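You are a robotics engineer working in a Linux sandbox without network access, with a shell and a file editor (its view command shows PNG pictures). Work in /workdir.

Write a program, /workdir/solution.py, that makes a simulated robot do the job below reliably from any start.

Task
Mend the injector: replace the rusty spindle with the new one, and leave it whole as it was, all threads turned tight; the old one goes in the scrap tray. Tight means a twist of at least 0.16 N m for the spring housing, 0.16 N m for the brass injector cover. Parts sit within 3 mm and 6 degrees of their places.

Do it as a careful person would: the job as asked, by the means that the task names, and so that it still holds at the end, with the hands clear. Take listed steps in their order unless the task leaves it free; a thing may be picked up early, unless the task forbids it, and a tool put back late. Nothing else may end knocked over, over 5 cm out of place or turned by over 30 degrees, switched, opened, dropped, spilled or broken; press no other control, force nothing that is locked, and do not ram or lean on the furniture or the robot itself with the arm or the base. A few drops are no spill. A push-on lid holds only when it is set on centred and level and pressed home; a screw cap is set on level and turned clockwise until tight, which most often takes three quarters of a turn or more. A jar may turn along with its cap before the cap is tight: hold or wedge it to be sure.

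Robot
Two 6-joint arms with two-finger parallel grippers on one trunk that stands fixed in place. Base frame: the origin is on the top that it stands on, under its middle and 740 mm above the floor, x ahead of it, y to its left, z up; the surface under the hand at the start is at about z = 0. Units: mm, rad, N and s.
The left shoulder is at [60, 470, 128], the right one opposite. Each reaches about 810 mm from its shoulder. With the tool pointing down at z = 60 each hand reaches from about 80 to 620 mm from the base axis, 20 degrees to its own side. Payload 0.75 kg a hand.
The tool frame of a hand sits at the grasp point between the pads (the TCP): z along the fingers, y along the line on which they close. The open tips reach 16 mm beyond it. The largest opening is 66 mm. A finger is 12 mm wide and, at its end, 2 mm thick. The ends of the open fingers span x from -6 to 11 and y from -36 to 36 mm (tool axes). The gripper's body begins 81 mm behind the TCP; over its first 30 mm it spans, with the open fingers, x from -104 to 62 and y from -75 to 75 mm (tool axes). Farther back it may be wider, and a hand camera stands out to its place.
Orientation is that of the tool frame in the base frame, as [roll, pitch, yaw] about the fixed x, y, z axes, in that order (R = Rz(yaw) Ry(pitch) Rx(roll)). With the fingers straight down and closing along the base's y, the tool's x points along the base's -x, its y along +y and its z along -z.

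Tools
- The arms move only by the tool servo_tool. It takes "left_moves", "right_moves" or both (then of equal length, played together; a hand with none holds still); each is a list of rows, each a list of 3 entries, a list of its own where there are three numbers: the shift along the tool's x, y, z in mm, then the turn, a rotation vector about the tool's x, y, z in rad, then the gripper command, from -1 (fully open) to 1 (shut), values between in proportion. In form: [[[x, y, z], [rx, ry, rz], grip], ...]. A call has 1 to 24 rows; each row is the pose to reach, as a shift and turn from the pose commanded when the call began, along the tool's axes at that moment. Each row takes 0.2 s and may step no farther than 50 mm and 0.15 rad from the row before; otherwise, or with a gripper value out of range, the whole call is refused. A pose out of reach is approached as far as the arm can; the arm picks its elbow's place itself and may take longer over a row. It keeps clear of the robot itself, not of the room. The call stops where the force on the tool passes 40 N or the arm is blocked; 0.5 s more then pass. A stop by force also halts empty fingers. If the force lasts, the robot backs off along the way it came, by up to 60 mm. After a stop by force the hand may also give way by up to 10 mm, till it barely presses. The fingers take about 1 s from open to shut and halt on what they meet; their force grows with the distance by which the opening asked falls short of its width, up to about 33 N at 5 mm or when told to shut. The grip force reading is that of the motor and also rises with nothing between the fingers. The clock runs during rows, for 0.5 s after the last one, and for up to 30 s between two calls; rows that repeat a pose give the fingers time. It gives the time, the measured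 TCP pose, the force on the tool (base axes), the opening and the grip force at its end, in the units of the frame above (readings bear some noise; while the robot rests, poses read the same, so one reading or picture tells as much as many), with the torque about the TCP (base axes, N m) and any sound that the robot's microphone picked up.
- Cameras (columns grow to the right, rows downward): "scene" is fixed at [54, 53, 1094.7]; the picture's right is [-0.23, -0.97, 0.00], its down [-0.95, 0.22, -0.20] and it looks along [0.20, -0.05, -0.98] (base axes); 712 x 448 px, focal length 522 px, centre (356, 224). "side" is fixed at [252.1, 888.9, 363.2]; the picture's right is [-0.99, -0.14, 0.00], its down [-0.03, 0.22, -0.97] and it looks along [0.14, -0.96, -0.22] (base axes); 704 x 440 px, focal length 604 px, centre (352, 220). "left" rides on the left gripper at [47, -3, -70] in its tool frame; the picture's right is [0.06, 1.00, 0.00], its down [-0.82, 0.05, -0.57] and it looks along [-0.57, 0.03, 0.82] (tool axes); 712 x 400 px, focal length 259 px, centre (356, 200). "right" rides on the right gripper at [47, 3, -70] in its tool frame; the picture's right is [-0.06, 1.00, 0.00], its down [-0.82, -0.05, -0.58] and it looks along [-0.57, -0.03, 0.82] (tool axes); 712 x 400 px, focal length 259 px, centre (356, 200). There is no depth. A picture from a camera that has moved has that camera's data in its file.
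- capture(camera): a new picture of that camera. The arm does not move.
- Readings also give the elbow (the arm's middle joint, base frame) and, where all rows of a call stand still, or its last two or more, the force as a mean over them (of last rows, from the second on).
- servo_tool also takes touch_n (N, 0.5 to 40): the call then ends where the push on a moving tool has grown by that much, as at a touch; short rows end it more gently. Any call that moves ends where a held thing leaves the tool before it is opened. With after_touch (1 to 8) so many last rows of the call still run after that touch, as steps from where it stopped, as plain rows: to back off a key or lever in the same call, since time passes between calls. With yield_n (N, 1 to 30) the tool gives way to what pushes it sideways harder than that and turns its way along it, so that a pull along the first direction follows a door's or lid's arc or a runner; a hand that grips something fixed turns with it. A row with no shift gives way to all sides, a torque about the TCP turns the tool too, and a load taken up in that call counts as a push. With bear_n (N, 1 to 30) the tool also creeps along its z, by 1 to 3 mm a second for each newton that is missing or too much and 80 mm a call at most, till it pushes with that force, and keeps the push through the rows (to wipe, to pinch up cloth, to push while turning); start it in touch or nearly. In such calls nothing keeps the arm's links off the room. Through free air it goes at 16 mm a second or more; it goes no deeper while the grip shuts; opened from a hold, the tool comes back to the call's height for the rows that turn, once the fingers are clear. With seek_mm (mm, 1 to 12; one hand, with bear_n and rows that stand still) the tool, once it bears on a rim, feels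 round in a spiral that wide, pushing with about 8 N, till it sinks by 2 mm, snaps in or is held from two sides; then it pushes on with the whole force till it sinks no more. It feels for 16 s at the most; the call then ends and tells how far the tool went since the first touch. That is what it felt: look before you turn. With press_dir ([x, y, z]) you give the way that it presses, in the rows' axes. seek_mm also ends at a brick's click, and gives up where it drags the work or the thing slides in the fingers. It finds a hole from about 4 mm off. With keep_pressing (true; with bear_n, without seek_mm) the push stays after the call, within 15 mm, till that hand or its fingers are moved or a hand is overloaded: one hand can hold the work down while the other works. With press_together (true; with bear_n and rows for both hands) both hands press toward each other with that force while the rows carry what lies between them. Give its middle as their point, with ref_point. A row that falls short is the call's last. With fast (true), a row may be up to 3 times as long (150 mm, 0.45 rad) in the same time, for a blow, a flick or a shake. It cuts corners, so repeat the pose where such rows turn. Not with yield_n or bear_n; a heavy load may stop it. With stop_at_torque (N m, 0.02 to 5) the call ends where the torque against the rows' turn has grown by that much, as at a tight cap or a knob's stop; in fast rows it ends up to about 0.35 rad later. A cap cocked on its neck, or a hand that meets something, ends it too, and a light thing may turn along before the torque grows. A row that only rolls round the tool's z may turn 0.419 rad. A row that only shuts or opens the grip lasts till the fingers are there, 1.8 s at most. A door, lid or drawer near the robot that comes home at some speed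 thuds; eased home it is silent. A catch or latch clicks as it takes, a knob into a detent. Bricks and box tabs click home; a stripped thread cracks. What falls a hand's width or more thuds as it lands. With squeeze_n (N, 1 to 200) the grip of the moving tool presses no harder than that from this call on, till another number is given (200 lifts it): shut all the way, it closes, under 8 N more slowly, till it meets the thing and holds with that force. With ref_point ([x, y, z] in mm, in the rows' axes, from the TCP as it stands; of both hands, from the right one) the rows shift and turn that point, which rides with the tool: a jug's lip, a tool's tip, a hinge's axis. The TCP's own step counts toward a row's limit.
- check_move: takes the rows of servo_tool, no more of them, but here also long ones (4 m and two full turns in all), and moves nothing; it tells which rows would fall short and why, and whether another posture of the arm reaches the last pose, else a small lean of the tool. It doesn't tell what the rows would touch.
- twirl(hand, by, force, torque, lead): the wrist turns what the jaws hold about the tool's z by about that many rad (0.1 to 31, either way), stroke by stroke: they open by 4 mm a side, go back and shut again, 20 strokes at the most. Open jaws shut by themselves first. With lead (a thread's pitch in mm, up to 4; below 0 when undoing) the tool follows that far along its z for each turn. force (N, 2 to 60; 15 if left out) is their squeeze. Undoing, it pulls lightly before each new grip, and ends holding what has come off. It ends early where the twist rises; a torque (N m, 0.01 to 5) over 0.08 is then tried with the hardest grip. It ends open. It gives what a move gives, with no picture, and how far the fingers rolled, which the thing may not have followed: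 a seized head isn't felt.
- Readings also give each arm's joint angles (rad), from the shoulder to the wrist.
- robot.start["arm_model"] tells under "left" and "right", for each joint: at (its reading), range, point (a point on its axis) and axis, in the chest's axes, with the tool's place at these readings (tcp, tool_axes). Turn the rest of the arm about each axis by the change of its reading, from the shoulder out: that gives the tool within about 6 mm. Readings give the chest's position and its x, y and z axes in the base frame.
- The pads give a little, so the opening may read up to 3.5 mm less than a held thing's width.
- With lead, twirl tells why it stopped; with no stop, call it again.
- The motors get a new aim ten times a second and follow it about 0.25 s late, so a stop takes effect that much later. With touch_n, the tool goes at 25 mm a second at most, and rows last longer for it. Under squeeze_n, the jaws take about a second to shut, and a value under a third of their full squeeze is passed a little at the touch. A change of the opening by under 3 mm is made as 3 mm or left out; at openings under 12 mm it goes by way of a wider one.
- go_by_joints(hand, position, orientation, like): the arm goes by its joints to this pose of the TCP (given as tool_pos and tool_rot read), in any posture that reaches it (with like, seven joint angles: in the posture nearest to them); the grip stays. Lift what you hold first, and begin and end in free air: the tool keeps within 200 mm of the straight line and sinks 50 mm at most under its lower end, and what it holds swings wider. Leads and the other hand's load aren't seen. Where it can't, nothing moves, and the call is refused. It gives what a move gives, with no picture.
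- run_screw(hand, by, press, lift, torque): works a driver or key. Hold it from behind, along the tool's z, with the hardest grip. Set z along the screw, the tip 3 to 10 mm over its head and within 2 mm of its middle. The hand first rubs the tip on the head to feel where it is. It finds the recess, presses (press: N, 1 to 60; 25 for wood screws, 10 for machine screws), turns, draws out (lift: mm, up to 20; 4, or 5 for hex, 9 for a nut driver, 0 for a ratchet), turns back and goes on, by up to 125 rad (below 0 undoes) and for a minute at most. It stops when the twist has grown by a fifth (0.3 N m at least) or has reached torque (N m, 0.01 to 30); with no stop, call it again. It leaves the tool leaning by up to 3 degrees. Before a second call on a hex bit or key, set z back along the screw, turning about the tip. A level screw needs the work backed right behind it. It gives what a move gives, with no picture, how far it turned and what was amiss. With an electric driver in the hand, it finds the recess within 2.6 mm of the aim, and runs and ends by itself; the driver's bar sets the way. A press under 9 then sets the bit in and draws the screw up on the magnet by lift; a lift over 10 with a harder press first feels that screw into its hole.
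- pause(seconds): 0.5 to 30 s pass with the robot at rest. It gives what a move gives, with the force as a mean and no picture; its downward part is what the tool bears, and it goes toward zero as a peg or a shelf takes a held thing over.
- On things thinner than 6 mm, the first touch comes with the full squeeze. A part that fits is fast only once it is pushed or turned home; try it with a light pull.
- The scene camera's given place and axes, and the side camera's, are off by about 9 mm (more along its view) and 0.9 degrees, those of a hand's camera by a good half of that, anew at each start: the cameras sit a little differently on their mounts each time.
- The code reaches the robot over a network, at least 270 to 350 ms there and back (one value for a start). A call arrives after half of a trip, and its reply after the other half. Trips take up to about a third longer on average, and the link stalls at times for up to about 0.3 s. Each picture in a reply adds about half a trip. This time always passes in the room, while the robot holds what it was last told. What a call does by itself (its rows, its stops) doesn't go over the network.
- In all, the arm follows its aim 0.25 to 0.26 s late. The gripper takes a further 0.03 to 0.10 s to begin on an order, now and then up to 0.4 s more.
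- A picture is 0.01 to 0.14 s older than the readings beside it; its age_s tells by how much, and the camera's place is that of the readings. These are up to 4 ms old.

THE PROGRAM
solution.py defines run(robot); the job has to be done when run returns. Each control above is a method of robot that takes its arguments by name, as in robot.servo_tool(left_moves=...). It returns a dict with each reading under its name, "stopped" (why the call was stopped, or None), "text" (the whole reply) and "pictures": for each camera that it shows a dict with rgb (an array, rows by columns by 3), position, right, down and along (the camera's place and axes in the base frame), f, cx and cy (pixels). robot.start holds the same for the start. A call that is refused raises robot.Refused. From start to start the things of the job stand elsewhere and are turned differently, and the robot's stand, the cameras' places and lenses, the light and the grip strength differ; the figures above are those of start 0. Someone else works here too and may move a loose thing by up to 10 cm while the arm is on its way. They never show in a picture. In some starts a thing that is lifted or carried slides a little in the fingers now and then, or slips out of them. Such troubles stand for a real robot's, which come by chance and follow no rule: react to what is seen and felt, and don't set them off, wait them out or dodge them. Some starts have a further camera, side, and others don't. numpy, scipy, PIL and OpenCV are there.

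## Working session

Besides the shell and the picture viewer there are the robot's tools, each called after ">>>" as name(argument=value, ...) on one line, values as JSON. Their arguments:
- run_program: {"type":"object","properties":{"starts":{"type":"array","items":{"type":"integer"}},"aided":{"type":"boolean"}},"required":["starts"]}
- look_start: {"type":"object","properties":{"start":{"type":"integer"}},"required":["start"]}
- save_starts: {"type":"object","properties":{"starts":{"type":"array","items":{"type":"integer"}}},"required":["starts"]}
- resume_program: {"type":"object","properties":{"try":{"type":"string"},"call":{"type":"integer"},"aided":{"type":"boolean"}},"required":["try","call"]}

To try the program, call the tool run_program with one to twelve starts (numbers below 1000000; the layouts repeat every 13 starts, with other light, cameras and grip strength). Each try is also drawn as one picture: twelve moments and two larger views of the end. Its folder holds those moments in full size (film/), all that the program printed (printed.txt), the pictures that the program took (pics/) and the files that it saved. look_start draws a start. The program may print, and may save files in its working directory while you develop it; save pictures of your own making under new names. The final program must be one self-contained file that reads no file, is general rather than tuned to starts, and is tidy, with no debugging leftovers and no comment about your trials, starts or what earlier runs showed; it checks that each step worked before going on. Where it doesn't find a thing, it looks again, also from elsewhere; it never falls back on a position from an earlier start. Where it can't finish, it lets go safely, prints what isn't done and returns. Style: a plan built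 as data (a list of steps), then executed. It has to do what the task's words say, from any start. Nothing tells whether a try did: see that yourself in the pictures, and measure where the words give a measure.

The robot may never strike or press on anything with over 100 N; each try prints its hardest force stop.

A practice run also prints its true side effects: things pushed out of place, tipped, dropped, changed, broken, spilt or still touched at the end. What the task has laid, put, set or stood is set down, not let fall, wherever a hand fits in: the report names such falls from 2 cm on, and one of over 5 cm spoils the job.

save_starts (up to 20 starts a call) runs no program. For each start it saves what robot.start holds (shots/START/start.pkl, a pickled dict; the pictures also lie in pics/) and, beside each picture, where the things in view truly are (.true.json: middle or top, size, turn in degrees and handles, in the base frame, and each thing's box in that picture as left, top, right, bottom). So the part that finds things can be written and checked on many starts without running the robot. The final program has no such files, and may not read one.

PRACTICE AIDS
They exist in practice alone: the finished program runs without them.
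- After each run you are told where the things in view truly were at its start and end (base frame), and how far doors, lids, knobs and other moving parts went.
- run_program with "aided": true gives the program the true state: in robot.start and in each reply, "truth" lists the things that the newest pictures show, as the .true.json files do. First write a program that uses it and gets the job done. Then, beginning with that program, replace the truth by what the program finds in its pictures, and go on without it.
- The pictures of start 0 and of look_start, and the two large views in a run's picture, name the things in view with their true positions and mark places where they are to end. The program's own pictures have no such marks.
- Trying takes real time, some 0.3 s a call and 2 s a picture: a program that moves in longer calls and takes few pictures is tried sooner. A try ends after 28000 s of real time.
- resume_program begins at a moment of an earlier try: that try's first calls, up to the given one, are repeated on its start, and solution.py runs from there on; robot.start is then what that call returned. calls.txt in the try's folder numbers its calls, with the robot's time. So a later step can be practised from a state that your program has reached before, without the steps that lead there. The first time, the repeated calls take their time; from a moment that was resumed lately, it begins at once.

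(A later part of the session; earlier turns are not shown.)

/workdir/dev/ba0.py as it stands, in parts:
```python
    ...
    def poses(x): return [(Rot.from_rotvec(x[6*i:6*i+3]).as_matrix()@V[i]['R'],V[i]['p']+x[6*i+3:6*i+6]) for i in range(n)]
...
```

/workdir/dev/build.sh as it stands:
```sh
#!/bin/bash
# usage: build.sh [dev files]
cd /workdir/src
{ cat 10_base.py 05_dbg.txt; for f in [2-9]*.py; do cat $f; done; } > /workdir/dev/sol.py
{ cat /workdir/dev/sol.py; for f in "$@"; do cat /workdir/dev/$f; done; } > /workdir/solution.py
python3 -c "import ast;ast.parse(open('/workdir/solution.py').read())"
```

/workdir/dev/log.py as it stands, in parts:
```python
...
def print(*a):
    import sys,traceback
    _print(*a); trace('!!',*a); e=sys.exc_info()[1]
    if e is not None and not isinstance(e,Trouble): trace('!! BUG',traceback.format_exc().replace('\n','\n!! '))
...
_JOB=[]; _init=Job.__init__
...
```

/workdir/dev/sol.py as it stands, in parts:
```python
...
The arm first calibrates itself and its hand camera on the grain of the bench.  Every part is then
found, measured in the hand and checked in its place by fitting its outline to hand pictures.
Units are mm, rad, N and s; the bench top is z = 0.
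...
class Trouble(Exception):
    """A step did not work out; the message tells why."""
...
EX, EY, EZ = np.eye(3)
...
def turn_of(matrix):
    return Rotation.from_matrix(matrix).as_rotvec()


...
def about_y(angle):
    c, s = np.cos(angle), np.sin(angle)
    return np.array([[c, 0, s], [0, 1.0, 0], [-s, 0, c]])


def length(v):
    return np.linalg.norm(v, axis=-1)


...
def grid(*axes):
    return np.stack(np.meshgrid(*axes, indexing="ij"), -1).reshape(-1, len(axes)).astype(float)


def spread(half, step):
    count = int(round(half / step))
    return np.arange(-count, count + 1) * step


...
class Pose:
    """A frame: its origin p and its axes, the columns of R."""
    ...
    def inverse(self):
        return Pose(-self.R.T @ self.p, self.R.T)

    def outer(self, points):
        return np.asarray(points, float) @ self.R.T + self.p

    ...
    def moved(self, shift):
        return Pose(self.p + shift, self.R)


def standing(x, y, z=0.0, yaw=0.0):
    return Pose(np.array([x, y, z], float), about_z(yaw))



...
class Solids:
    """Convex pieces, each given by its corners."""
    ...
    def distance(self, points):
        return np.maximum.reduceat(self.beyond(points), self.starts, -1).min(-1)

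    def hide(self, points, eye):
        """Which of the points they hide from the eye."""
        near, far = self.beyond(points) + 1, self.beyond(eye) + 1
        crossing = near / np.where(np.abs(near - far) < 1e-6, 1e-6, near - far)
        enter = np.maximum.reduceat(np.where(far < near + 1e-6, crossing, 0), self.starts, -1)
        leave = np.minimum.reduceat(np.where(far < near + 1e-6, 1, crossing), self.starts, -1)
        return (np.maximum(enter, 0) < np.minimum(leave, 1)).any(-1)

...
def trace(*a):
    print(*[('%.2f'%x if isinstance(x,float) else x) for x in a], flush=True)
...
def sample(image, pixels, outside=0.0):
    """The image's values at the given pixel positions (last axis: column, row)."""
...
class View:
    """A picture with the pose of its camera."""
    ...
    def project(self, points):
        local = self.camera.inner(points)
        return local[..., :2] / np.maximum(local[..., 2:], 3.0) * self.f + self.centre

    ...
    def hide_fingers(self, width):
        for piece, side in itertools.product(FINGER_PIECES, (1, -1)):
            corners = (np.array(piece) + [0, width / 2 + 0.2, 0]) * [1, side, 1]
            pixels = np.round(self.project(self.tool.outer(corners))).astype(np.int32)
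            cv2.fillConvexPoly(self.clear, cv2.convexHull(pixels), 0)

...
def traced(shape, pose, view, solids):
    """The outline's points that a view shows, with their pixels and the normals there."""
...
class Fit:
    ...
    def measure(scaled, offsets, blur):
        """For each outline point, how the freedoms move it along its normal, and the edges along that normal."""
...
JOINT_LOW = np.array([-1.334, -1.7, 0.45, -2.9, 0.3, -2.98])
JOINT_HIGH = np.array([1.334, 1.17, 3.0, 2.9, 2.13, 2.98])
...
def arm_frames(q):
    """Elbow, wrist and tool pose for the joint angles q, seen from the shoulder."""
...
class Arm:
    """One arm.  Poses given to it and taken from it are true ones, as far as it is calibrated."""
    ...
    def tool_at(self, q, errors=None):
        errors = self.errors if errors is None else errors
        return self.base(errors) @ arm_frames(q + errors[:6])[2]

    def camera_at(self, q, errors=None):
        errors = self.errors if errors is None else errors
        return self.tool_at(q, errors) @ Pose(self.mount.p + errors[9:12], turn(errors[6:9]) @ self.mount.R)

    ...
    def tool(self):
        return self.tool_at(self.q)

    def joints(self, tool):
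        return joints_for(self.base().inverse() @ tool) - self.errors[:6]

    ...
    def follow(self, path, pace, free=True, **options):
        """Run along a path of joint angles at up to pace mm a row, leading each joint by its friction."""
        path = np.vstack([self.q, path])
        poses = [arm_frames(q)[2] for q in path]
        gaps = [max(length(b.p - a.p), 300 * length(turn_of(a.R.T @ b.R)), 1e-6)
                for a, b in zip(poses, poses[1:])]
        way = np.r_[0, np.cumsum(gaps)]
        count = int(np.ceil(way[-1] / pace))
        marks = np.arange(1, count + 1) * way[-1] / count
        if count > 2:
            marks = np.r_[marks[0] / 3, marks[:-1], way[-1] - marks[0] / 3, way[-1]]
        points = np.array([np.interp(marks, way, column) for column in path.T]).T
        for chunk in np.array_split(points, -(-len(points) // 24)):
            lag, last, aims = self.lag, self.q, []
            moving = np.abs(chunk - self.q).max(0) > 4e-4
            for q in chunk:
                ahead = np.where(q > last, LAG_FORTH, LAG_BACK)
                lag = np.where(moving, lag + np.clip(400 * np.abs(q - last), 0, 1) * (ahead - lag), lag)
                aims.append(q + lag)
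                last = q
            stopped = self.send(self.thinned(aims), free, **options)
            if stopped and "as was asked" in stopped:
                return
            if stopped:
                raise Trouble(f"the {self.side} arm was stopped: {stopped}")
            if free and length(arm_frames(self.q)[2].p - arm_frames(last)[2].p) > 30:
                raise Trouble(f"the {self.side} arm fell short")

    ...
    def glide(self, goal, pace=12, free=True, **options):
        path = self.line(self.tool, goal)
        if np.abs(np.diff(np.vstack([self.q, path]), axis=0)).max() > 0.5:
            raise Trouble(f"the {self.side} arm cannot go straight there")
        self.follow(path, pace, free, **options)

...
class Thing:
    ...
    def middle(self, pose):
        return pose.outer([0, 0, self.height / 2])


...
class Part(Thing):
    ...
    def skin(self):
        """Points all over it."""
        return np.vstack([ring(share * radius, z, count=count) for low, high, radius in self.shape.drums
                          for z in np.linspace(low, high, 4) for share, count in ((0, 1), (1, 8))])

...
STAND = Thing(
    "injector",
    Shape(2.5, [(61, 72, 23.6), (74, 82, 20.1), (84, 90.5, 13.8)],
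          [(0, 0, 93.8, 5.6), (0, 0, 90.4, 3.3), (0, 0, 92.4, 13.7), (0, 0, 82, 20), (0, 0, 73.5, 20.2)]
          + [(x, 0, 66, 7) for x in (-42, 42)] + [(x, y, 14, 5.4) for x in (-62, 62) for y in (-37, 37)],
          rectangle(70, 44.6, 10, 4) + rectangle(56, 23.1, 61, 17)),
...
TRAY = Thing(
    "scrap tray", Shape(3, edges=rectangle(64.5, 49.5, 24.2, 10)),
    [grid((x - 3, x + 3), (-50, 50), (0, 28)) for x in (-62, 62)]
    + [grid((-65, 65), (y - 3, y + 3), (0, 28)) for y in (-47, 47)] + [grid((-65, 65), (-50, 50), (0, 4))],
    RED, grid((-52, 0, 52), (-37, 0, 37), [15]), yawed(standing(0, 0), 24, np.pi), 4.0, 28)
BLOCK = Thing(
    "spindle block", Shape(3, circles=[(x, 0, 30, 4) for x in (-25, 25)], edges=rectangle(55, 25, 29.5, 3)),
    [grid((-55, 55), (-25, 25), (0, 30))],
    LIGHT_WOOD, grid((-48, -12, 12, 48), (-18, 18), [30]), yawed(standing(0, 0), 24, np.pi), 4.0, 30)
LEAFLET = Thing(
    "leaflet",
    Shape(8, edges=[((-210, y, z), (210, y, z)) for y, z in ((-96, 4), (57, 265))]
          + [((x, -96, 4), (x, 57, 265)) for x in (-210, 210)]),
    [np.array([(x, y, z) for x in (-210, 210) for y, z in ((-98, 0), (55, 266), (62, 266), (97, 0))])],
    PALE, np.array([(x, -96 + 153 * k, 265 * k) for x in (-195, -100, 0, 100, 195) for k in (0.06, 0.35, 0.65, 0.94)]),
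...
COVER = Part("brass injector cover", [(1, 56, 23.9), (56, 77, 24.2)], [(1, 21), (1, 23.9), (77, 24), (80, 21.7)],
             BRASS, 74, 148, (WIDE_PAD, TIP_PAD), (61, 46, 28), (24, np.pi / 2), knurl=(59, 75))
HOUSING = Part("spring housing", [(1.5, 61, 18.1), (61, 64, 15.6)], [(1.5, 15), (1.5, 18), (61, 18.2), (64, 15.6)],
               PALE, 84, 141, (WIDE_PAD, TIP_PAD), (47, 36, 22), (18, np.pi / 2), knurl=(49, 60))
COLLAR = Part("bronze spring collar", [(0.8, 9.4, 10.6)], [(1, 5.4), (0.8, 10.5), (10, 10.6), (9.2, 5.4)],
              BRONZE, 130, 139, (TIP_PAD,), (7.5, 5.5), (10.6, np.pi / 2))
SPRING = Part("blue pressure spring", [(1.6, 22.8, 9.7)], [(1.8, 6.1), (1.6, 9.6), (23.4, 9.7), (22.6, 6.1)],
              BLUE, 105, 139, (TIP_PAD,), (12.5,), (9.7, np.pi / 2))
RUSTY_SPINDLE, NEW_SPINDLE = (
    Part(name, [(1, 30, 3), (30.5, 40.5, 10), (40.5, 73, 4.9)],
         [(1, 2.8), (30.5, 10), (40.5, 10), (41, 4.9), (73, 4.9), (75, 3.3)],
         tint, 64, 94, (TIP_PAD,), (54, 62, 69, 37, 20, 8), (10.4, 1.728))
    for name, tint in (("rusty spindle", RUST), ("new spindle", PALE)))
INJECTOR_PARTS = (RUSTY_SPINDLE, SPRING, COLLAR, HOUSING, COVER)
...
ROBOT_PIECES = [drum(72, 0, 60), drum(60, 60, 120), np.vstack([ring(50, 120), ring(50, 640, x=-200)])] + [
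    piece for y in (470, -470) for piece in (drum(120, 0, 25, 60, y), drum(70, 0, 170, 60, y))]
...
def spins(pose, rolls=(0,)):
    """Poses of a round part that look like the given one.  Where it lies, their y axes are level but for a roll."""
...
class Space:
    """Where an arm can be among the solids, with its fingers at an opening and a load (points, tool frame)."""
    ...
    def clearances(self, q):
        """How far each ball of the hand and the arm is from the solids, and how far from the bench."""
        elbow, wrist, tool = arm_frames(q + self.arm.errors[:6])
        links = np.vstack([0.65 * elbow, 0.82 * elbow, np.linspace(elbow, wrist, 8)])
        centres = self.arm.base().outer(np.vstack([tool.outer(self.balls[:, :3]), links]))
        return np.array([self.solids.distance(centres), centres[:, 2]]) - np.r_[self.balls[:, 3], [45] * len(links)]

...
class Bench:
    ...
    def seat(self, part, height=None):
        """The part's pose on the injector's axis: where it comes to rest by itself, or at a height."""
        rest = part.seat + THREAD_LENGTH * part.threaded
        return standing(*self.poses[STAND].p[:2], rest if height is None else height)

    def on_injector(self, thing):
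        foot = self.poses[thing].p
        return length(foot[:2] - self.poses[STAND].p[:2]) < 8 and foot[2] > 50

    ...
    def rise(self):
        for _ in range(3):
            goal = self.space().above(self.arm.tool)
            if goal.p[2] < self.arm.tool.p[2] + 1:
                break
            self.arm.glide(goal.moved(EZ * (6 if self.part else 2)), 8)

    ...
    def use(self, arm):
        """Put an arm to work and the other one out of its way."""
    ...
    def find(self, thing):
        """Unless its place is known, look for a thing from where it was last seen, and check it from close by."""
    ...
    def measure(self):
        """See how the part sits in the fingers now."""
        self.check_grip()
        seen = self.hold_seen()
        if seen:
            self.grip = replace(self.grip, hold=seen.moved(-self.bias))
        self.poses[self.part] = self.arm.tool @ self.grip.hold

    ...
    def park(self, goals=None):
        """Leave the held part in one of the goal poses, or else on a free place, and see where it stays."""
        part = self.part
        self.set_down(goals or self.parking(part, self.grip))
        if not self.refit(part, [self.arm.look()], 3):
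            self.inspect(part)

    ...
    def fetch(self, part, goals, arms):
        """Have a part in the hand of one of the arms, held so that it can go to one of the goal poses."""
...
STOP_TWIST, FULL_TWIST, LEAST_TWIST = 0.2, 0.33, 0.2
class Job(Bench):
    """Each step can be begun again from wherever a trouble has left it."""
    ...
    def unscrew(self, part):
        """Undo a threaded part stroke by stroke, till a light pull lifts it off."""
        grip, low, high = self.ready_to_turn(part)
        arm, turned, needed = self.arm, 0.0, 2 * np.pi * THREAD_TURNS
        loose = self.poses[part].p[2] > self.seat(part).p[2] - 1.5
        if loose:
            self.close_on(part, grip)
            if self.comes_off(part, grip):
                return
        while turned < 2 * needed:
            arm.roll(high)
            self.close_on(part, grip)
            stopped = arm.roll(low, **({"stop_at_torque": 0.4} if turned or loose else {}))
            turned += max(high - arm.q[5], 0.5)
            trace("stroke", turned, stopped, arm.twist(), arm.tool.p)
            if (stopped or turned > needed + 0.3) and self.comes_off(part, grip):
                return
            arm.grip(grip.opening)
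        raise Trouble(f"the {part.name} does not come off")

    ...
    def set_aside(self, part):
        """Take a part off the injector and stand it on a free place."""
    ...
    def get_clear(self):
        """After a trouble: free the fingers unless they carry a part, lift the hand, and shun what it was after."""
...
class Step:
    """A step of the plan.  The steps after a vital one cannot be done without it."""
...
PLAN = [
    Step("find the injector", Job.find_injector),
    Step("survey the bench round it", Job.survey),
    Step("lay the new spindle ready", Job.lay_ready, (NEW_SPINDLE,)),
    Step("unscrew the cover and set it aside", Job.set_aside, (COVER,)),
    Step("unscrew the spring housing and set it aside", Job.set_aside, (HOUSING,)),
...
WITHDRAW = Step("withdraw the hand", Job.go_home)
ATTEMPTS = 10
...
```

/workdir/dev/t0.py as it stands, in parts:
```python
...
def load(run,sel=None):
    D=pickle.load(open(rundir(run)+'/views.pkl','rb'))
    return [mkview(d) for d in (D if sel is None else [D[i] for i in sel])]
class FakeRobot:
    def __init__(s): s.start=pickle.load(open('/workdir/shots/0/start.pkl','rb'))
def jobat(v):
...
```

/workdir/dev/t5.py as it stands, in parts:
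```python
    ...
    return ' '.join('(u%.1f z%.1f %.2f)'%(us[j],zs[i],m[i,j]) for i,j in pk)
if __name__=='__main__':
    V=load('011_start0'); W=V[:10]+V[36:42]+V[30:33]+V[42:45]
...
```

```bash
cd /workdir/dev; cat t23.py; echo -----; cat t24.py; echo ----; cat t28.py
```

```text
from t0 import *
sol.trace=lambda *a:None
cv2.setNumThreads(1)
rng=np.random.default_rng(int(sys.argv[1])); res={}
for run in sys.argv[2:]:
    D=pickle.load(open(rundir(run)+'/views.pkl','rb'))
    S=[mkview(d) for d in D if d['tag'].startswith('survey')]
    d=[d for d in D if d['tag'].startswith('fit the new')][0]; v=mkview(d)
    j=jobat(v); j.bare=bare_places(S,j.poses[STAND].p); j.arms[0].errors=S[0].d['errors']; base=dict(j.poses); del S,D
    View.gradients.cache_clear()
    order=[NEW_SPINDLE,SPRING,COLLAR,HOUSING,COVER]
    for P in order:
      for trial in range(3):
        j.poses=dict(base); j.arm=j.arms[0]
        for o in order[:order.index(P)]: j.poses[o]=j.seat(o,o.seat)
        so=j.solids(P); skin=P.skin()
        # roll from a free place till it touches
        while True:
            c=j.poses[STAND].p*[1,1,0]+np.r_[rng.normal(0,90,2),0]+[60,0,0]; rest=P.rests[1+rng.integers(24)]
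            if so.distance(rest.outer(skin)+c).min()<3: continue
            way=unit(np.cross(EZ,rest.axis))*rng.choice([-1,1])
            k=next((k for k in range(150) if so.distance(rest.outer(skin)+c+k*way).min()<0.5),None)
            if k is not None: break
        pose=rest.moved(c+k*way)
        # swing round to lie along the obstacle
        for _ in range(40):
            m=P.middle(pose); opts=[]
            for a in (-0.04,0.04):
                q=Pose(m,about_z(a))@Pose(-m,np.eye(3))@pose; w=unit(np.cross(EZ,q.axis)); w*=np.sign(w@way)
                kk=next((kk for kk in np.arange(-2,4,0.25) if so.distance(q.outer(skin)+kk*w).min()<0.5),4)
                opts.append((kk,q.moved(kk*w)))
            kk,q=max(opts,key=lambda o:o[0])
            if kk<=0.2 or kk>=4: break
            pose=q
        j.poses[P]=pose
        near=min((t for t in j.poses if t is not P),key=lambda t:Solids([j.poses[t].outer(c) for c in t.pieces]).distance(pose.outer(skin)).min())
        j.part=None; moves=[]
        def use(arm): j.arm=arm
        def take(part,goals): j.cur=part
        def sd(goals): j.poses[j.cur]=goals[0]; moves.append(j.cur.name[:6]+j.arm.side[0]+('U' if is_upright(goals[0]) else 'L'))
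        j.use,j.take,j.park=use,take,sd; j.find=lambda t:None
        ok=False; t=time.time()
        for k in range(3):
            try: j.bring_near(P,spins(j.seat(P)),j.arms[0]); ok=True; break
            except Trouble as e:
                if 'reach' in str(e): break
        print(run[-7:],P.name[:12].ljust(12),near.name[:12].ljust(12),P.middle(pose)[:2].round(),'ok ' if ok else 'BAD',moves,'%.0fs'%(time.time()-t),flush=True)
-----
from t0 import *
cv2.setNumThreads(1)
LOG=[]
sol.trace=lambda *a:LOG.append(a)
n=k=0; rng=np.random.default_rng(0); res={}
for run in sys.argv[1:]:
    D=pickle.load(open(rundir(run)+'/views.pkl','rb'))
    for i,d in enumerate(D):
        if not d['held'] or d['w']>60 or d['w']<3: continue
        part=THINGS[d['held'][0]]
        if part.name not in d['truth']: continue
        v=mkview(d); j=jobat(v); j.arm.look=lambda:v; LOG.clear()
        h=j.hold_seen(); n+=1
        sw=[a for a in LOG if a[0]=='swung']
        dz=None if h is None else (part.middle(v.tool@h)[2]-d['truth'][part.name]['centre'][2]).round()
        if sw:
            k+=1
            tl=None if h is None else np.degrees(np.arccos((v.tool@h).axis[2])).round()
            if sw[0][3][1]>0.6 and sw[0][3][0]>sw[0][2]+0.1 or h is None or abs(dz)>4: print(run[-11:],i,part.name,'true',d['truth'][part.name]['tilt'],'got',tl,dz,'s %.2f ev %.2f'%sw[0][1:3],'best',sw[0][3],flush=True)
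        elif abs(dz)>4.5 and d["truth"][part.name]["tilt"]<30: print("DZ",run[-11:],i,part.name,dz,LOG[-1][4])
        elif rng.random()<0.08:
            s=rng.uniform(8,24)*min(1,part.height/50); j.grip.hold=j.first_hold=v.tool.inverse()@(v.tool@h).moved(s*EZ); LOG.clear(); h2=j.hold_seen()
            e=99 if h2 is None else length(h2.p-h.p); res.setdefault(part.name,[]).append((round(s),round(e),LOG[-1][4][0]) if e>2.5 else 0)
print(n,k)
for a,b in res.items(): print(a,len(b),[x for x in b if x])
----
from t0 import *
import re,collections
P=pickle.load(open('/workdir/runs/028_start0/probe.pkl','rb'))
print([ (p[-1],t) for p,t in P if 'joint' in t][:3])
ok=[];bad=[]
for path,t in P:
    m=re.search(r'fall short: row (\d+)',t)
    if m and 'body' in t:
        k=int(m.group(1))-1; bad.append(path[k]); ok+=list(path[8:k])
    elif 'every row' in t: ok+=list(path[8:])
ok=np.array(ok);bad=np.array(bad)
B=hand_balls(40); B=B[B[:,3]>1]
def seg(c,a,b):
    t=np.clip((c-a)@(b-a)/((b-a)@(b-a)),0,1); return length(c-a-t[:,None]*(b-a)),t
def cl(q):
    e,w,t=arm_frames(q); c=t.outer(B[:,:3])
    R=about_z(q[0])@about_y(q[1])
    d,u=seg(c,np.zeros(3),R@[0,0,300.]); d=d-B[:,3]; k=d.argmin(); return d[k],k,u[k]
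co=np.array([cl(q) for q in ok]); cb=np.array([cl(q) for q in bad])
print(np.percentile(co[:,0],[0,0.1,0.5,1,2,5,10]),np.percentile(cb[:,0],[0,10,50,80,90,100]))
for q,c in sorted(zip(bad.tolist(),cb.tolist()),key=lambda x:-x[1][0])[:25]: print(np.array(q),np.array(c),B[int(c[1])],arm_frames(np.array(q))[2].p)
for q in ([0.23,-0.24,2.71,-0.69,1.01,-0.82],[-0.75,-0.25,2.78,-0.98,0.44,-1.5],[-0.73,-0.44,2.73,-0.72,0.6,-1.81]): print(cl(np.array(q)))
Q=np.load('/tmp/Q.npy'); c=np.array([cl(q) for q in Q]); print(np.percentile(c[:,0],[0,0.1,0.5,1,2,5,10]))
print('----')
B=hand_balls(40)
fin=np.array([p[-1] for p,t in P if 'every row' in t])
bad=np.vstack([bad,[[0.23,-0.22,2.72,-0.7,1.0,-0.8],[-0.75,-0.35,2.76,-0.85,0.52,-1.65],[0.32,-0.15,2.71,-0.79,1.07,2.55]]])
def C(qs): return np.array([arm_frames(q)[2].outer(B[:,:3])@about_z(q[0]) for q in qs])
co,cb=C(fin),C(bad)
def rep(name,f):
    a,b=(f(co)-B[:,3]).min(1),(f(cb)-B[:,3]).min(1)
    th=np.percentile(b,[50,90,100]); print(name,th,[(a<t).mean().round(3) for t in th],b[-3:]); return a,b
for H in (0,40,80,150): rep('drum %d'%H,lambda c:np.hypot(np.hypot(c[...,0],c[...,1]),np.maximum(c[...,2]-H,0)))
for bx in (0,20,40):
  for by in (0,20,40):
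    for H in (0,40): rep('box %d %d %d'%(bx,by,H),lambda c:np.sqrt(np.maximum(abs(c[...,0])-bx,0)**2+np.maximum(abs(c[...,1])-by,0)**2+np.maximum(c[...,2]-H,0)**2))
a,b=rep('drum',lambda c:np.hypot(np.hypot(c[...,0],c[...,1]),np.maximum(c[...,2]-40,0)))
d=np.hypot(np.hypot(cb[...,0],cb[...,1]),np.maximum(cb[...,2]-40,0))-B[:,3]
for i in np.argsort(-b)[:14]: print(bad[i],b[i].round(),cb[i,d[i].argmin()],B[d[i].argmin()])
print('====')
def axispts(qs,z0,z1,x=0): return np.array([arm_frames(q)[2].outer([[x,0,z] for z in np.linspace(z0,z1,15)])@about_z(q[0]) for q in qs])
for z0,z1 in ((-200,0),(-200,-60),(-140,-60),(-100,16),(-100,-40),(-120,-80)):
  for H in (0,60,200):
    f=lambda c:np.hypot(np.hypot(c[...,0],c[...,1]),np.maximum(c[...,2]-H,0)).min(1)
    a,b=f(axispts(fin,z0,z1)),f(axispts(bad,z0,z1)); th=np.percentile(b,[50,90,100]); print(z0,z1,H,th,[float((a<t).mean().round(2)) for t in th],b[-3:])
# learnt from joint angles alone
from itertools import product
X=lambda Q:np.c_[Q[:,1],Q[:,2],np.cos(Q[:,3])*Q[:,4],np.abs(np.sin(Q[:,3])),Q[:,4],np.ones(len(Q))]
from scipy.optimize import minimize
A_,B_=X(fin),X(bad)
w=minimize(lambda w:np.logaddexp(0,A_@w).mean()+np.logaddexp(0,-B_@w).mean()+1e-5*w[:-1]@w[:-1],np.zeros(6)).x
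a,b=A_@w,B_@w; th=np.percentile(b,[50,10,0]); print(w,th,[(a>t).mean() for t in th],b[-3:])
```

```bash
cd /workdir; python3 - <<'EOF'
import cv2,numpy as np,glob
ims=[]
for s in range(13):
    f=glob.glob(f'shots/{s}/pics/*scene.png')[0]
    im=cv2.imread(f)[0:400,60:660]; im=cv2.resize(im,(450,300)); cv2.putText(im,str(s),(5,20),0,0.7,(0,255,255),2); ims.append(im)
while len(ims)%4: ims.append(np.zeros_like(ims[0]))
cv2.imwrite('m0.png',np.vstack([np.hstack(ims[i:i+4]) for i in range(0,len(ims),4)]))
EOF
```

```text
(no output)
```

View /workdir/m0.png

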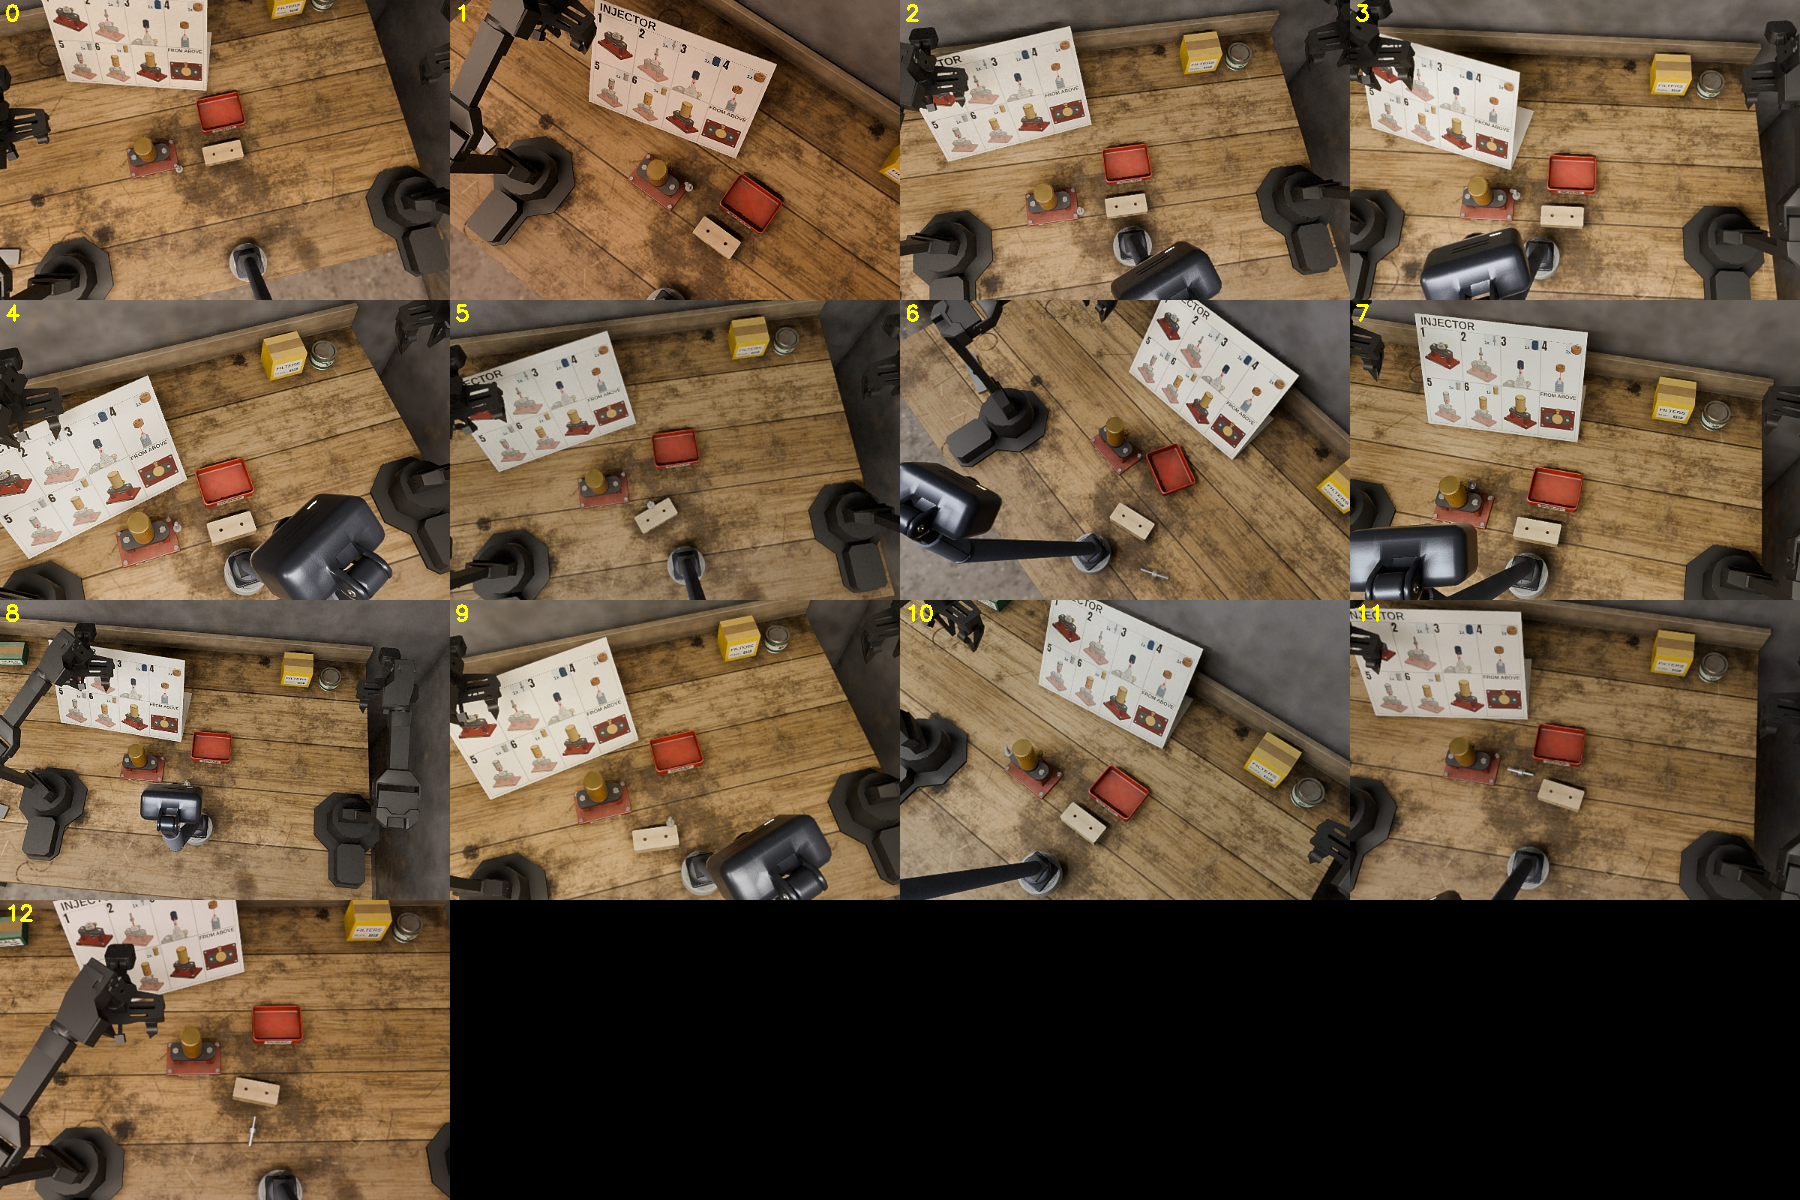

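```bash
cd /workdir/dev; cat > mc.py <<'EOF'
# planning-only simulation on synthetic layouts: ideal motion, ideal sight
import os; os.environ['OPENBLAS_NUM_THREADS']='1'
from t0 import *
import traceback
cv2.setNumThreads(1)
VERB=os.environ.get('V')
sol.trace=(lambda *a:print(*a)) if VERB else (lambda *a:None)
START=pickle.load(open('/workdir/shots/0/start.pkl','rb'))
PIC=dict(START['pictures']['left']); PIC['rgb']=np.zeros((400,712,3),np.uint8)
def sol_of(t,p): return Solids([p.outer(c) for c in t.pieces])
def surf(t,p):
    if isinstance(t,Part): return p.outer(t.skin())
    return np.vstack([np.linspace(a,b,12) for c in t.pieces for a,b in itertools.combinations(p.outer(c)[:8],2)])
def gap(t,p,W):
    S=Solids(ROBOT_PIECES+[q.outer(c) for u,q in W.items() for c in u.pieces]); return S.distance(surf(t,p)).min()
def layout(rng):
    while True:
        ix=rng.choice([140,190,240,290,340,390],p=[.24,.2,.24,.12,.16,.04]); iy=rng.choice([100,150,200,250,300],p=[.05,.25,.5,.15,.05])
        if (ix,iy)==(140,100) or np.hypot(ix-60,iy-470)<240: continue
        I=np.array([ix,iy,0.]); W={STAND:standing(ix,iy,yaw=-np.pi/2)}
        def put(t,f,m):
            for _ in range(200):
                p=f()
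                if gap(t,p,W)>m and p.p[0]>-20: W[t]=p; return True
        def loose(x,y,pr): return lambda:standing(ix+x,iy+y,yaw=-np.pi/2) if rng.random()>pr else standing(ix+x+rng.uniform(-100,100),iy+y+rng.uniform(-100,100),yaw=rng.uniform(0,6.3))
        if not(put(TRAY,loose(90,-220,.25),8) and put(BLOCK,loose(-30,-200,.5),8)): continue
        if not put(LEAFLET,lambda:standing(ix+rng.uniform(170,345),iy+rng.uniform(-60,140),yaw=np.radians(rng.uniform(-110,-70))),15): continue
        N=NEW_SPINDLE
        if rng.random()<.6:
            t=[STAND,BLOCK,TRAY,LEAFLET][rng.choice(4,p=[.5,.25,.15,.1])]; a,b={STAND:(70,45),BLOCK:(55,25),TRAY:(65,50),LEAFLET:(210,98)}[t]
            def f():
                s=rng.choice([-1,1]); xy=(s*(a+7),rng.uniform(-b,b)) if rng.random()<.45 and t is not LEAFLET else (rng.uniform(-a,a),(b+7)*(-1 if t is LEAFLET else s))
                return standing(*W[t].outer([*xy,0])[:2])
            kind='by '+t.name; ok=put(N,f,-1)
        else:
            kind='lying'; ok=put(N,lambda:N.rests[1+rng.integers(24)].moved(I+[rng.uniform(-220,160),rng.uniform(-380,180),0]),8)
            if ok and N.middle(W[N])[0]<60: ok=False
        if not ok: continue
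        m=N.middle(W[N])
        if not any(200<np.hypot(m[0]-60,m[1]-y)<640 and abs(np.arctan2(m[1]-y,m[0]-60))<1.5 for y in (470,-470)): continue
        for part in INJECTOR_PARTS: W[part]=standing(ix,iy,part.seat)
        return W,kind
class R: start=START; Refused=KeyError
class S: pass
def check(arm,q):
    J=S.job; W={t:p for t,p in S.W.items() if t is not J.part and t is not S.target}
    key=tuple((t.name,id(p)) for t,p in W.items())
    if key!=S.key: S.key=key; S.sol={t:sol_of(t,p) for t,p in W.items()}; S.all=Solids([p.outer(c) for t,p in W.items() for c in t.pieces])
    sp=Space(arm,S.all,max(arm.width,arm.opening)); c=sp.clearances(q)
    if c.min()<-1.5:
        who='bench' if c[1].min()<c[0].min() else min(S.sol,key=lambda t:Space(arm,S.sol[t],arm.width).clearances(q)[0].min()).name
        k=(S.step[:22],who); S.hits[k]=min(S.hits.get(k,(0,)),(round(float(c.min())),int(c.min(0).argmin())))
def follow(self,path,pace,free=True,**o):
    path=np.vstack([self.q,path])
    for a,b in zip(path,path[1:]):
        for q in np.linspace(a,b,int(np.abs(b-a).max()/0.06)+2)[1:]: check(self,np.clip(q,JOINT_LOW,JOINT_HIGH))
    want=arm_frames(path[-1])[2].p; self.q=np.clip(path[-1],JOINT_LOW,JOINT_HIGH)
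    if free and length(arm_frames(self.q)[2].p-want)>30: raise Trouble('fell short')
def settle(self,goal,*a,**k): self.q=np.clip(self.joints(goal),JOINT_LOW,JOINT_HIGH)
def grip(self,o):
    self.opening=min(o,66)
    if not(S.job.part and o==0): self.width=self.opening
def roll(self,a,step=.3,**o):
    for x in np.linspace(self.q[5],a,12): check(self,np.r_[self.q[:5],x])
    self.q=np.r_[self.q[:5],a]; S.n+=1
    return 'stop' if o.get('stop_at_torque')==STOP_TWIST and S.n%3==0 else None
def look(self):
    v=View(PIC,self.camera_at(self.q)); v.arm,v.q,v.tool=self,self.q,self.tool; v.hide_fingers(self.width); return v
Arm.follow,Arm.settle,Arm.grip,Arm.roll,Arm.look=follow,settle,grip,roll,look
Arm.lower=lambda self,goal,pace:self.glide(goal,pace,free=False); Arm.relax=lambda s:None; Arm.twist=lambda s:0.
def extent(t,views,p=None):
    so=Solids(ROBOT_PIECES+[q.outer(c) for u,q in S.W.items() if u is not t and not(u in INJECTOR_PARTS and t in INJECTOR_PARTS and INJECTOR_PARTS.index(u)<INJECTOR_PARTS.index(t)) for c in u.pieces])
    return [len(traced(t.shape,p or S.W[t],v,so)[0]) for v in views]
def calib(arm,views): arm.wood=np.ones(3); return True
sol.calibrate=calib
def bare(views,centre):
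    P=grid(spread(400,10),spread(400,10),[0])+centre*[1,1,0]
    so=Solids(ROBOT_PIECES+[q.outer(c) for u,q in S.W.items() for c in u.pieces])
    n=sum((sample(v.clear,v.project(P))>0)*~so.hide(P,v.camera.p)*(length(P-v.camera.p)<450) for v in views)
    ok=((n>=3)&(so.distance(P+[0,0,3])>6)&(P[:,0]>centre[0]-400)).reshape(81,81).astype(np.uint8)
    room=cv2.distanceTransform(ok,cv2.DIST_L2,5).ravel()*10-5
    return P[room>25],room[room>25]
sol.bare_places=bare
class SJ(Job):
    def find_injector(self):
        self.use(self.arms[0])
        for t in (LEAFLET,TRAY,COVER,STAND,BLOCK): self.search(t,self.survey_views,None,0)
        assert STAND in self.poses
    def search(self,t,views,centre,radius,ruled_out=(),least=0):
        if centre is not None and length((t.middle(S.W[t])-np.r_[centre[:2],0])[:2])>1.2*radius: return 0.
        if sum(e>25 for e in extent(t,views))<min(2,len(views)) or not views: return 0.
        self.poses[t]=S.W[t]; return .7
    def refit(self,t,views,slack):
        if t is not S.target: S.W[t]=self.poses[t]
        e=sum(extent(t,views,self.poses[t])); S.W[t]=self.poses[t]
        if e<40: S.notes.append(f'blind {t.name[:8]} {len(views)} {e}')
        return e>=12
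    def notice(self,views): pass
    def reach_round(self,part,tool,g): S.target=part; Job.reach_round(self,part,tool,g)
    def close_on(self,part,g): self.arm.opening=0; self.arm.width=g.width-1; S.grips+=not part.threaded or self.on_injector(part)==False
    def hold(self,part,g):
        Job.hold(self,part,g); S.moves.append(part.name[:3]+self.arm.side[0]); pad=Pose(g.pad,np.eye(3))
        self.true=pad@Pose(S.rng.normal(0,.6,3)*[1,0,1],about_y(S.rng.normal(0,.015)))@pad.inverse()@g.hold
    def hold_seen(self): return self.true
    def let_go(self): S.target=self.part; Job.let_go(self); S.W[S.target]=self.poses[S.target]
    def set_down(self,goals,holder=None): p=self.part; Job.set_down(self,goals,holder); S.W[p]=self.poses[p].moved(EZ*4*(holder is TRAY))
    def comes_off(self,part,g):
        self.arm.glide(self.arm.tool.moved(5*EZ)); self.hold(part,g); self.rise(); self.measure(); return True
    def draw_tight(self,*a): return True
def play(W,seed,plan=None):
    S.W=W; S.key=None; S.hits={}; S.notes=[]; S.moves=[]; S.target=None; S.n=S.grips=0; S.rng=np.random.default_rng(seed)
    J=S.job=SJ(R); troubles=[]; bad=[]
    for step in PLAN+[WITHDRAW]:
        S.step=step.title; sol.trace('==',step.title)
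        for a in range(ATTEMPTS):
            try:
                if a: J.get_clear()
                getattr(J,step.action.__name__)(*step.things); break
            except Trouble as e: troubles.append(step.title[:20]+': '+str(e)); sol.trace('!!',e)
        else: bad.append(step.title); break
    return bad,troubles
if __name__=='__main__':
    seeds=range(int(sys.argv[1]),int(sys.argv[2])) if len(sys.argv)==3 else map(int,sys.argv[1].split(','))
    for seed in seeds:
        W,kind=layout(np.random.default_rng(seed)); t=time.time(); I=W[STAND].p; L=W[LEAFLET]
        d=f"{seed} inj {I[:2]} leaf {(L.p-I)[:2].round()} {np.degrees(turn_of(L.R)[2]):.0f} spin {kind} {NEW_SPINDLE.middle(W[NEW_SPINDLE])[:2].round()}"
        try: bad,tr=play(W,seed)
        except Exception: bad,tr=['BUG'],[traceback.format_exc()[-600:]]
        print('BAD' if bad else 'ok ',d,len(S.moves),'moves %.0fs'%(time.time()-t),*([{x:tr.count(x) for x in tr}] if tr else []),*(['HIT',S.hits] if S.hits else []),*sorted(set(S.notes)),flush=True)
EOF
timeout 500 python3 mc.py 0 4
```

```text
ok  0 inj [240. 150.] leaf [283.  63.] -95 spin lying [138.  42.] 11 moves 43s
ok  1 inj [240. 300.] leaf [242.  50.] -109 spin lying [135. 174.] 10 moves 30s
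ok  2 inj [190. 150.] leaf [268. -30.] -93 spin lying [211. 312.] 10 moves 28s
ok  3 inj [390. 150.] leaf [272.  34.] -79 spin by spindle block [ 340. -112.] 10 moves 24s blind scrap tr 1 32
```

```bash
cd /workdir/dev; (python3 mc.py 4 60 > /tmp/mc_a 2>&1 & python3 mc.py 60 116 > /tmp/mc_b 2>&1; wait); cat /tmp/mc_a /tmp/mc_b | grep -c ^ok
```

```text
Still running in the background as job /tmp/bash_jobs.1000/046ee62217f1 (pid 9058).
```

```bash
sleep 300; cat /tmp/mc_a /tmp/mc_b | wc -l; cat /tmp/mc_a /tmp/mc_b | grep -c ^ok; cat /tmp/mc_a /tmp/mc_b | grep "BAD\|HIT\|{" | cut -c1-420
```

```text
104
104
ok  16 inj [240. 200.] leaf [278.  41.] -79 spin lying [ 81. 244.] 11 moves 51s HIT {('fit the new spindle', 'bronze spring collar'): (-4, 177)}
ok  19 inj [190. 250.] leaf [264.   2.] -73 spin lying [ 319. -103.] 11 moves 40s HIT {('fit the new spindle', 'blue pressure spring'): (-2, 177)}
ok  80 inj [290. 100.] leaf [306.  89.] -104 spin lying [ 307. -112.] 11 moves 44s HIT {('lay the rusty spindle ', 'spindle block'): (-2, 178)}
ok  81 inj [340. 100.] leaf [304. 128.] -104 spin by injector [308.  23.] 10 moves 23s HIT {('lay the rusty spindle ', 'injector'): (-2, 182)} blind scrap tr 1 31
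```

```bash
cd /workdir/dev; cat drop3.py; cat /tmp/mc_a /tmp/mc_b | grep -v "^ok" | head; grep -a -h "held thing left" ../runs/0[2-4]*/log.txt | grep -a '^!!' | sed 's/the left arm was stopped: stopped in//; s/(left hand).*//; s/!! Trouble in the step//' | sort | uniq -c | sort -rn | head -30
```

```text
# ---- forced drops in the first lift off the injector
_follow=Arm.follow; _DROP={}
def _fo(self,path,pace,free=True,**o):
    J=_JOB[0]
    if 'rng' not in _DROP: _DROP['rng']=np.random.default_rng(int(abs(self.robot.start['pictures']['scene']['position'][0])*1000)+int(self.robot.start['pictures']['scene']['rgb'].sum())+_SEED)
    rng=_DROP['rng']; key=_TAG[0]
    if J.part and self is J.arm and not _DROP.get('busy') and key.startswith(('unscrew','set the','draw')):
        if key not in _DROP: _DROP[key]=J.part.seat+rng.uniform(*{COVER:(60,85),HOUSING:(45,70),COLLAR:(15,50),SPRING:(30,60),RUSTY_SPINDLE:(28,55)}[J.part])
        feet=[(self.tool_at(q)@J.grip.hold).p[2] for q in path]
        if _DROP[key] and max(feet)>_DROP[key]:
            k=int(np.argmax(np.array(feet)>_DROP[key]))+1; _DROP['busy']=1; _DROP[key]=0
            _follow(self,path[:k],pace,free)
            _DROP['busy']=0
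            trace('   ~DROP',J.part.name,(self.tool@J.grip.hold).p)
            self.grip(J.grip.width+12); self.opening=0
            raise Trouble('forced drop')
    return _follow(self,path,pace,free,**o)
Arm.follow=_fo
_SEED=7; ATTEMPTS=6
PLAN=PLAN[:9]
      1  'unscrew the cover and set it aside':  row 7 
      1  'unscrew the cover and set it aside':  row 6 
      1  'set the collar aside':  row 6 
      1  'fit the new spindle':  row 7 
      1  'fit the new spindle':  row 11 
      1  'fit the new spindle':  row 10 
      1  'fit the new spindle':  row 1 
      1  'fit the cover':  row 8 
      1  'fit the cover':  row 5 
      1  'fit the cover':  row 11 
      1  'fit the collar':  row 10 
```

```bash
cd /workdir/dev; cat > drop4.py <<'EOF'

# ---- forced drops in the first lift off the bench; each part is then fetched and parked again
_follow=Arm.follow; _DROP={}; _DEAD=set()
def _fo(self,path,pace,free=True,**o):
    J=_JOB[0]
    if 'rng' not in _DROP: _DROP['rng']=np.random.default_rng(int(abs(self.robot.start['pictures']['scene']['position'][0])*1000)+int(self.robot.start['pictures']['scene']['rgb'].sum())+_SEED)
    rng=_DROP['rng']; key=_TAG[0]
    if J.part and self is J.arm and not _DROP.get('busy') and key.startswith('cycle') and J.part.name in key:
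        if key not in _DROP: _DROP[key]=rng.uniform(40,92)
        feet=[(self.tool_at(q)@J.grip.hold).outer(J.part.skin())[:,2].min() for q in path]
        if _DROP[key] and max(feet)>_DROP[key]:
            k=int(np.argmax(np.array(feet)>_DROP[key]))+1; _DROP['busy']=1; _DROP[key]=0
            _follow(self,path[:k],pace,free)
            _DROP['busy']=0
            trace('   ~DROP',J.part.name,(self.tool@J.grip.hold).p)
            self.grip(J.grip.width+12); self.opening=0
            raise Trouble('forced drop')
    return _follow(self,path,pace,free,**o)
Arm.follow=_fo
_SEED=7; ATTEMPTS=6; _BUSY={}
def _cycle(job,part):
    if _BUSY.get(part,_TAG[0])!=_TAG[0]: return
    _BUSY[part]=_TAG[0]
    job.find(part)
    if not job.part and job.on_injector(part): job.set_aside(part)
    job.fetch(part,spins(job.seat(part)),job.arms[:1])
    job.park(); del _BUSY[part]; trace('!! recovered',part.name)
PLAN=PLAN[:9]+[Step(f'cycle {k} {p.name}',_cycle,(p,),vital=False) for k,p in enumerate([COVER,NEW_SPINDLE,HOUSING,SPRING,COLLAR]*2)]
_print=lambda *a:None
EOF
./build.sh log.py drop4.py
```

```text
(no output)
```

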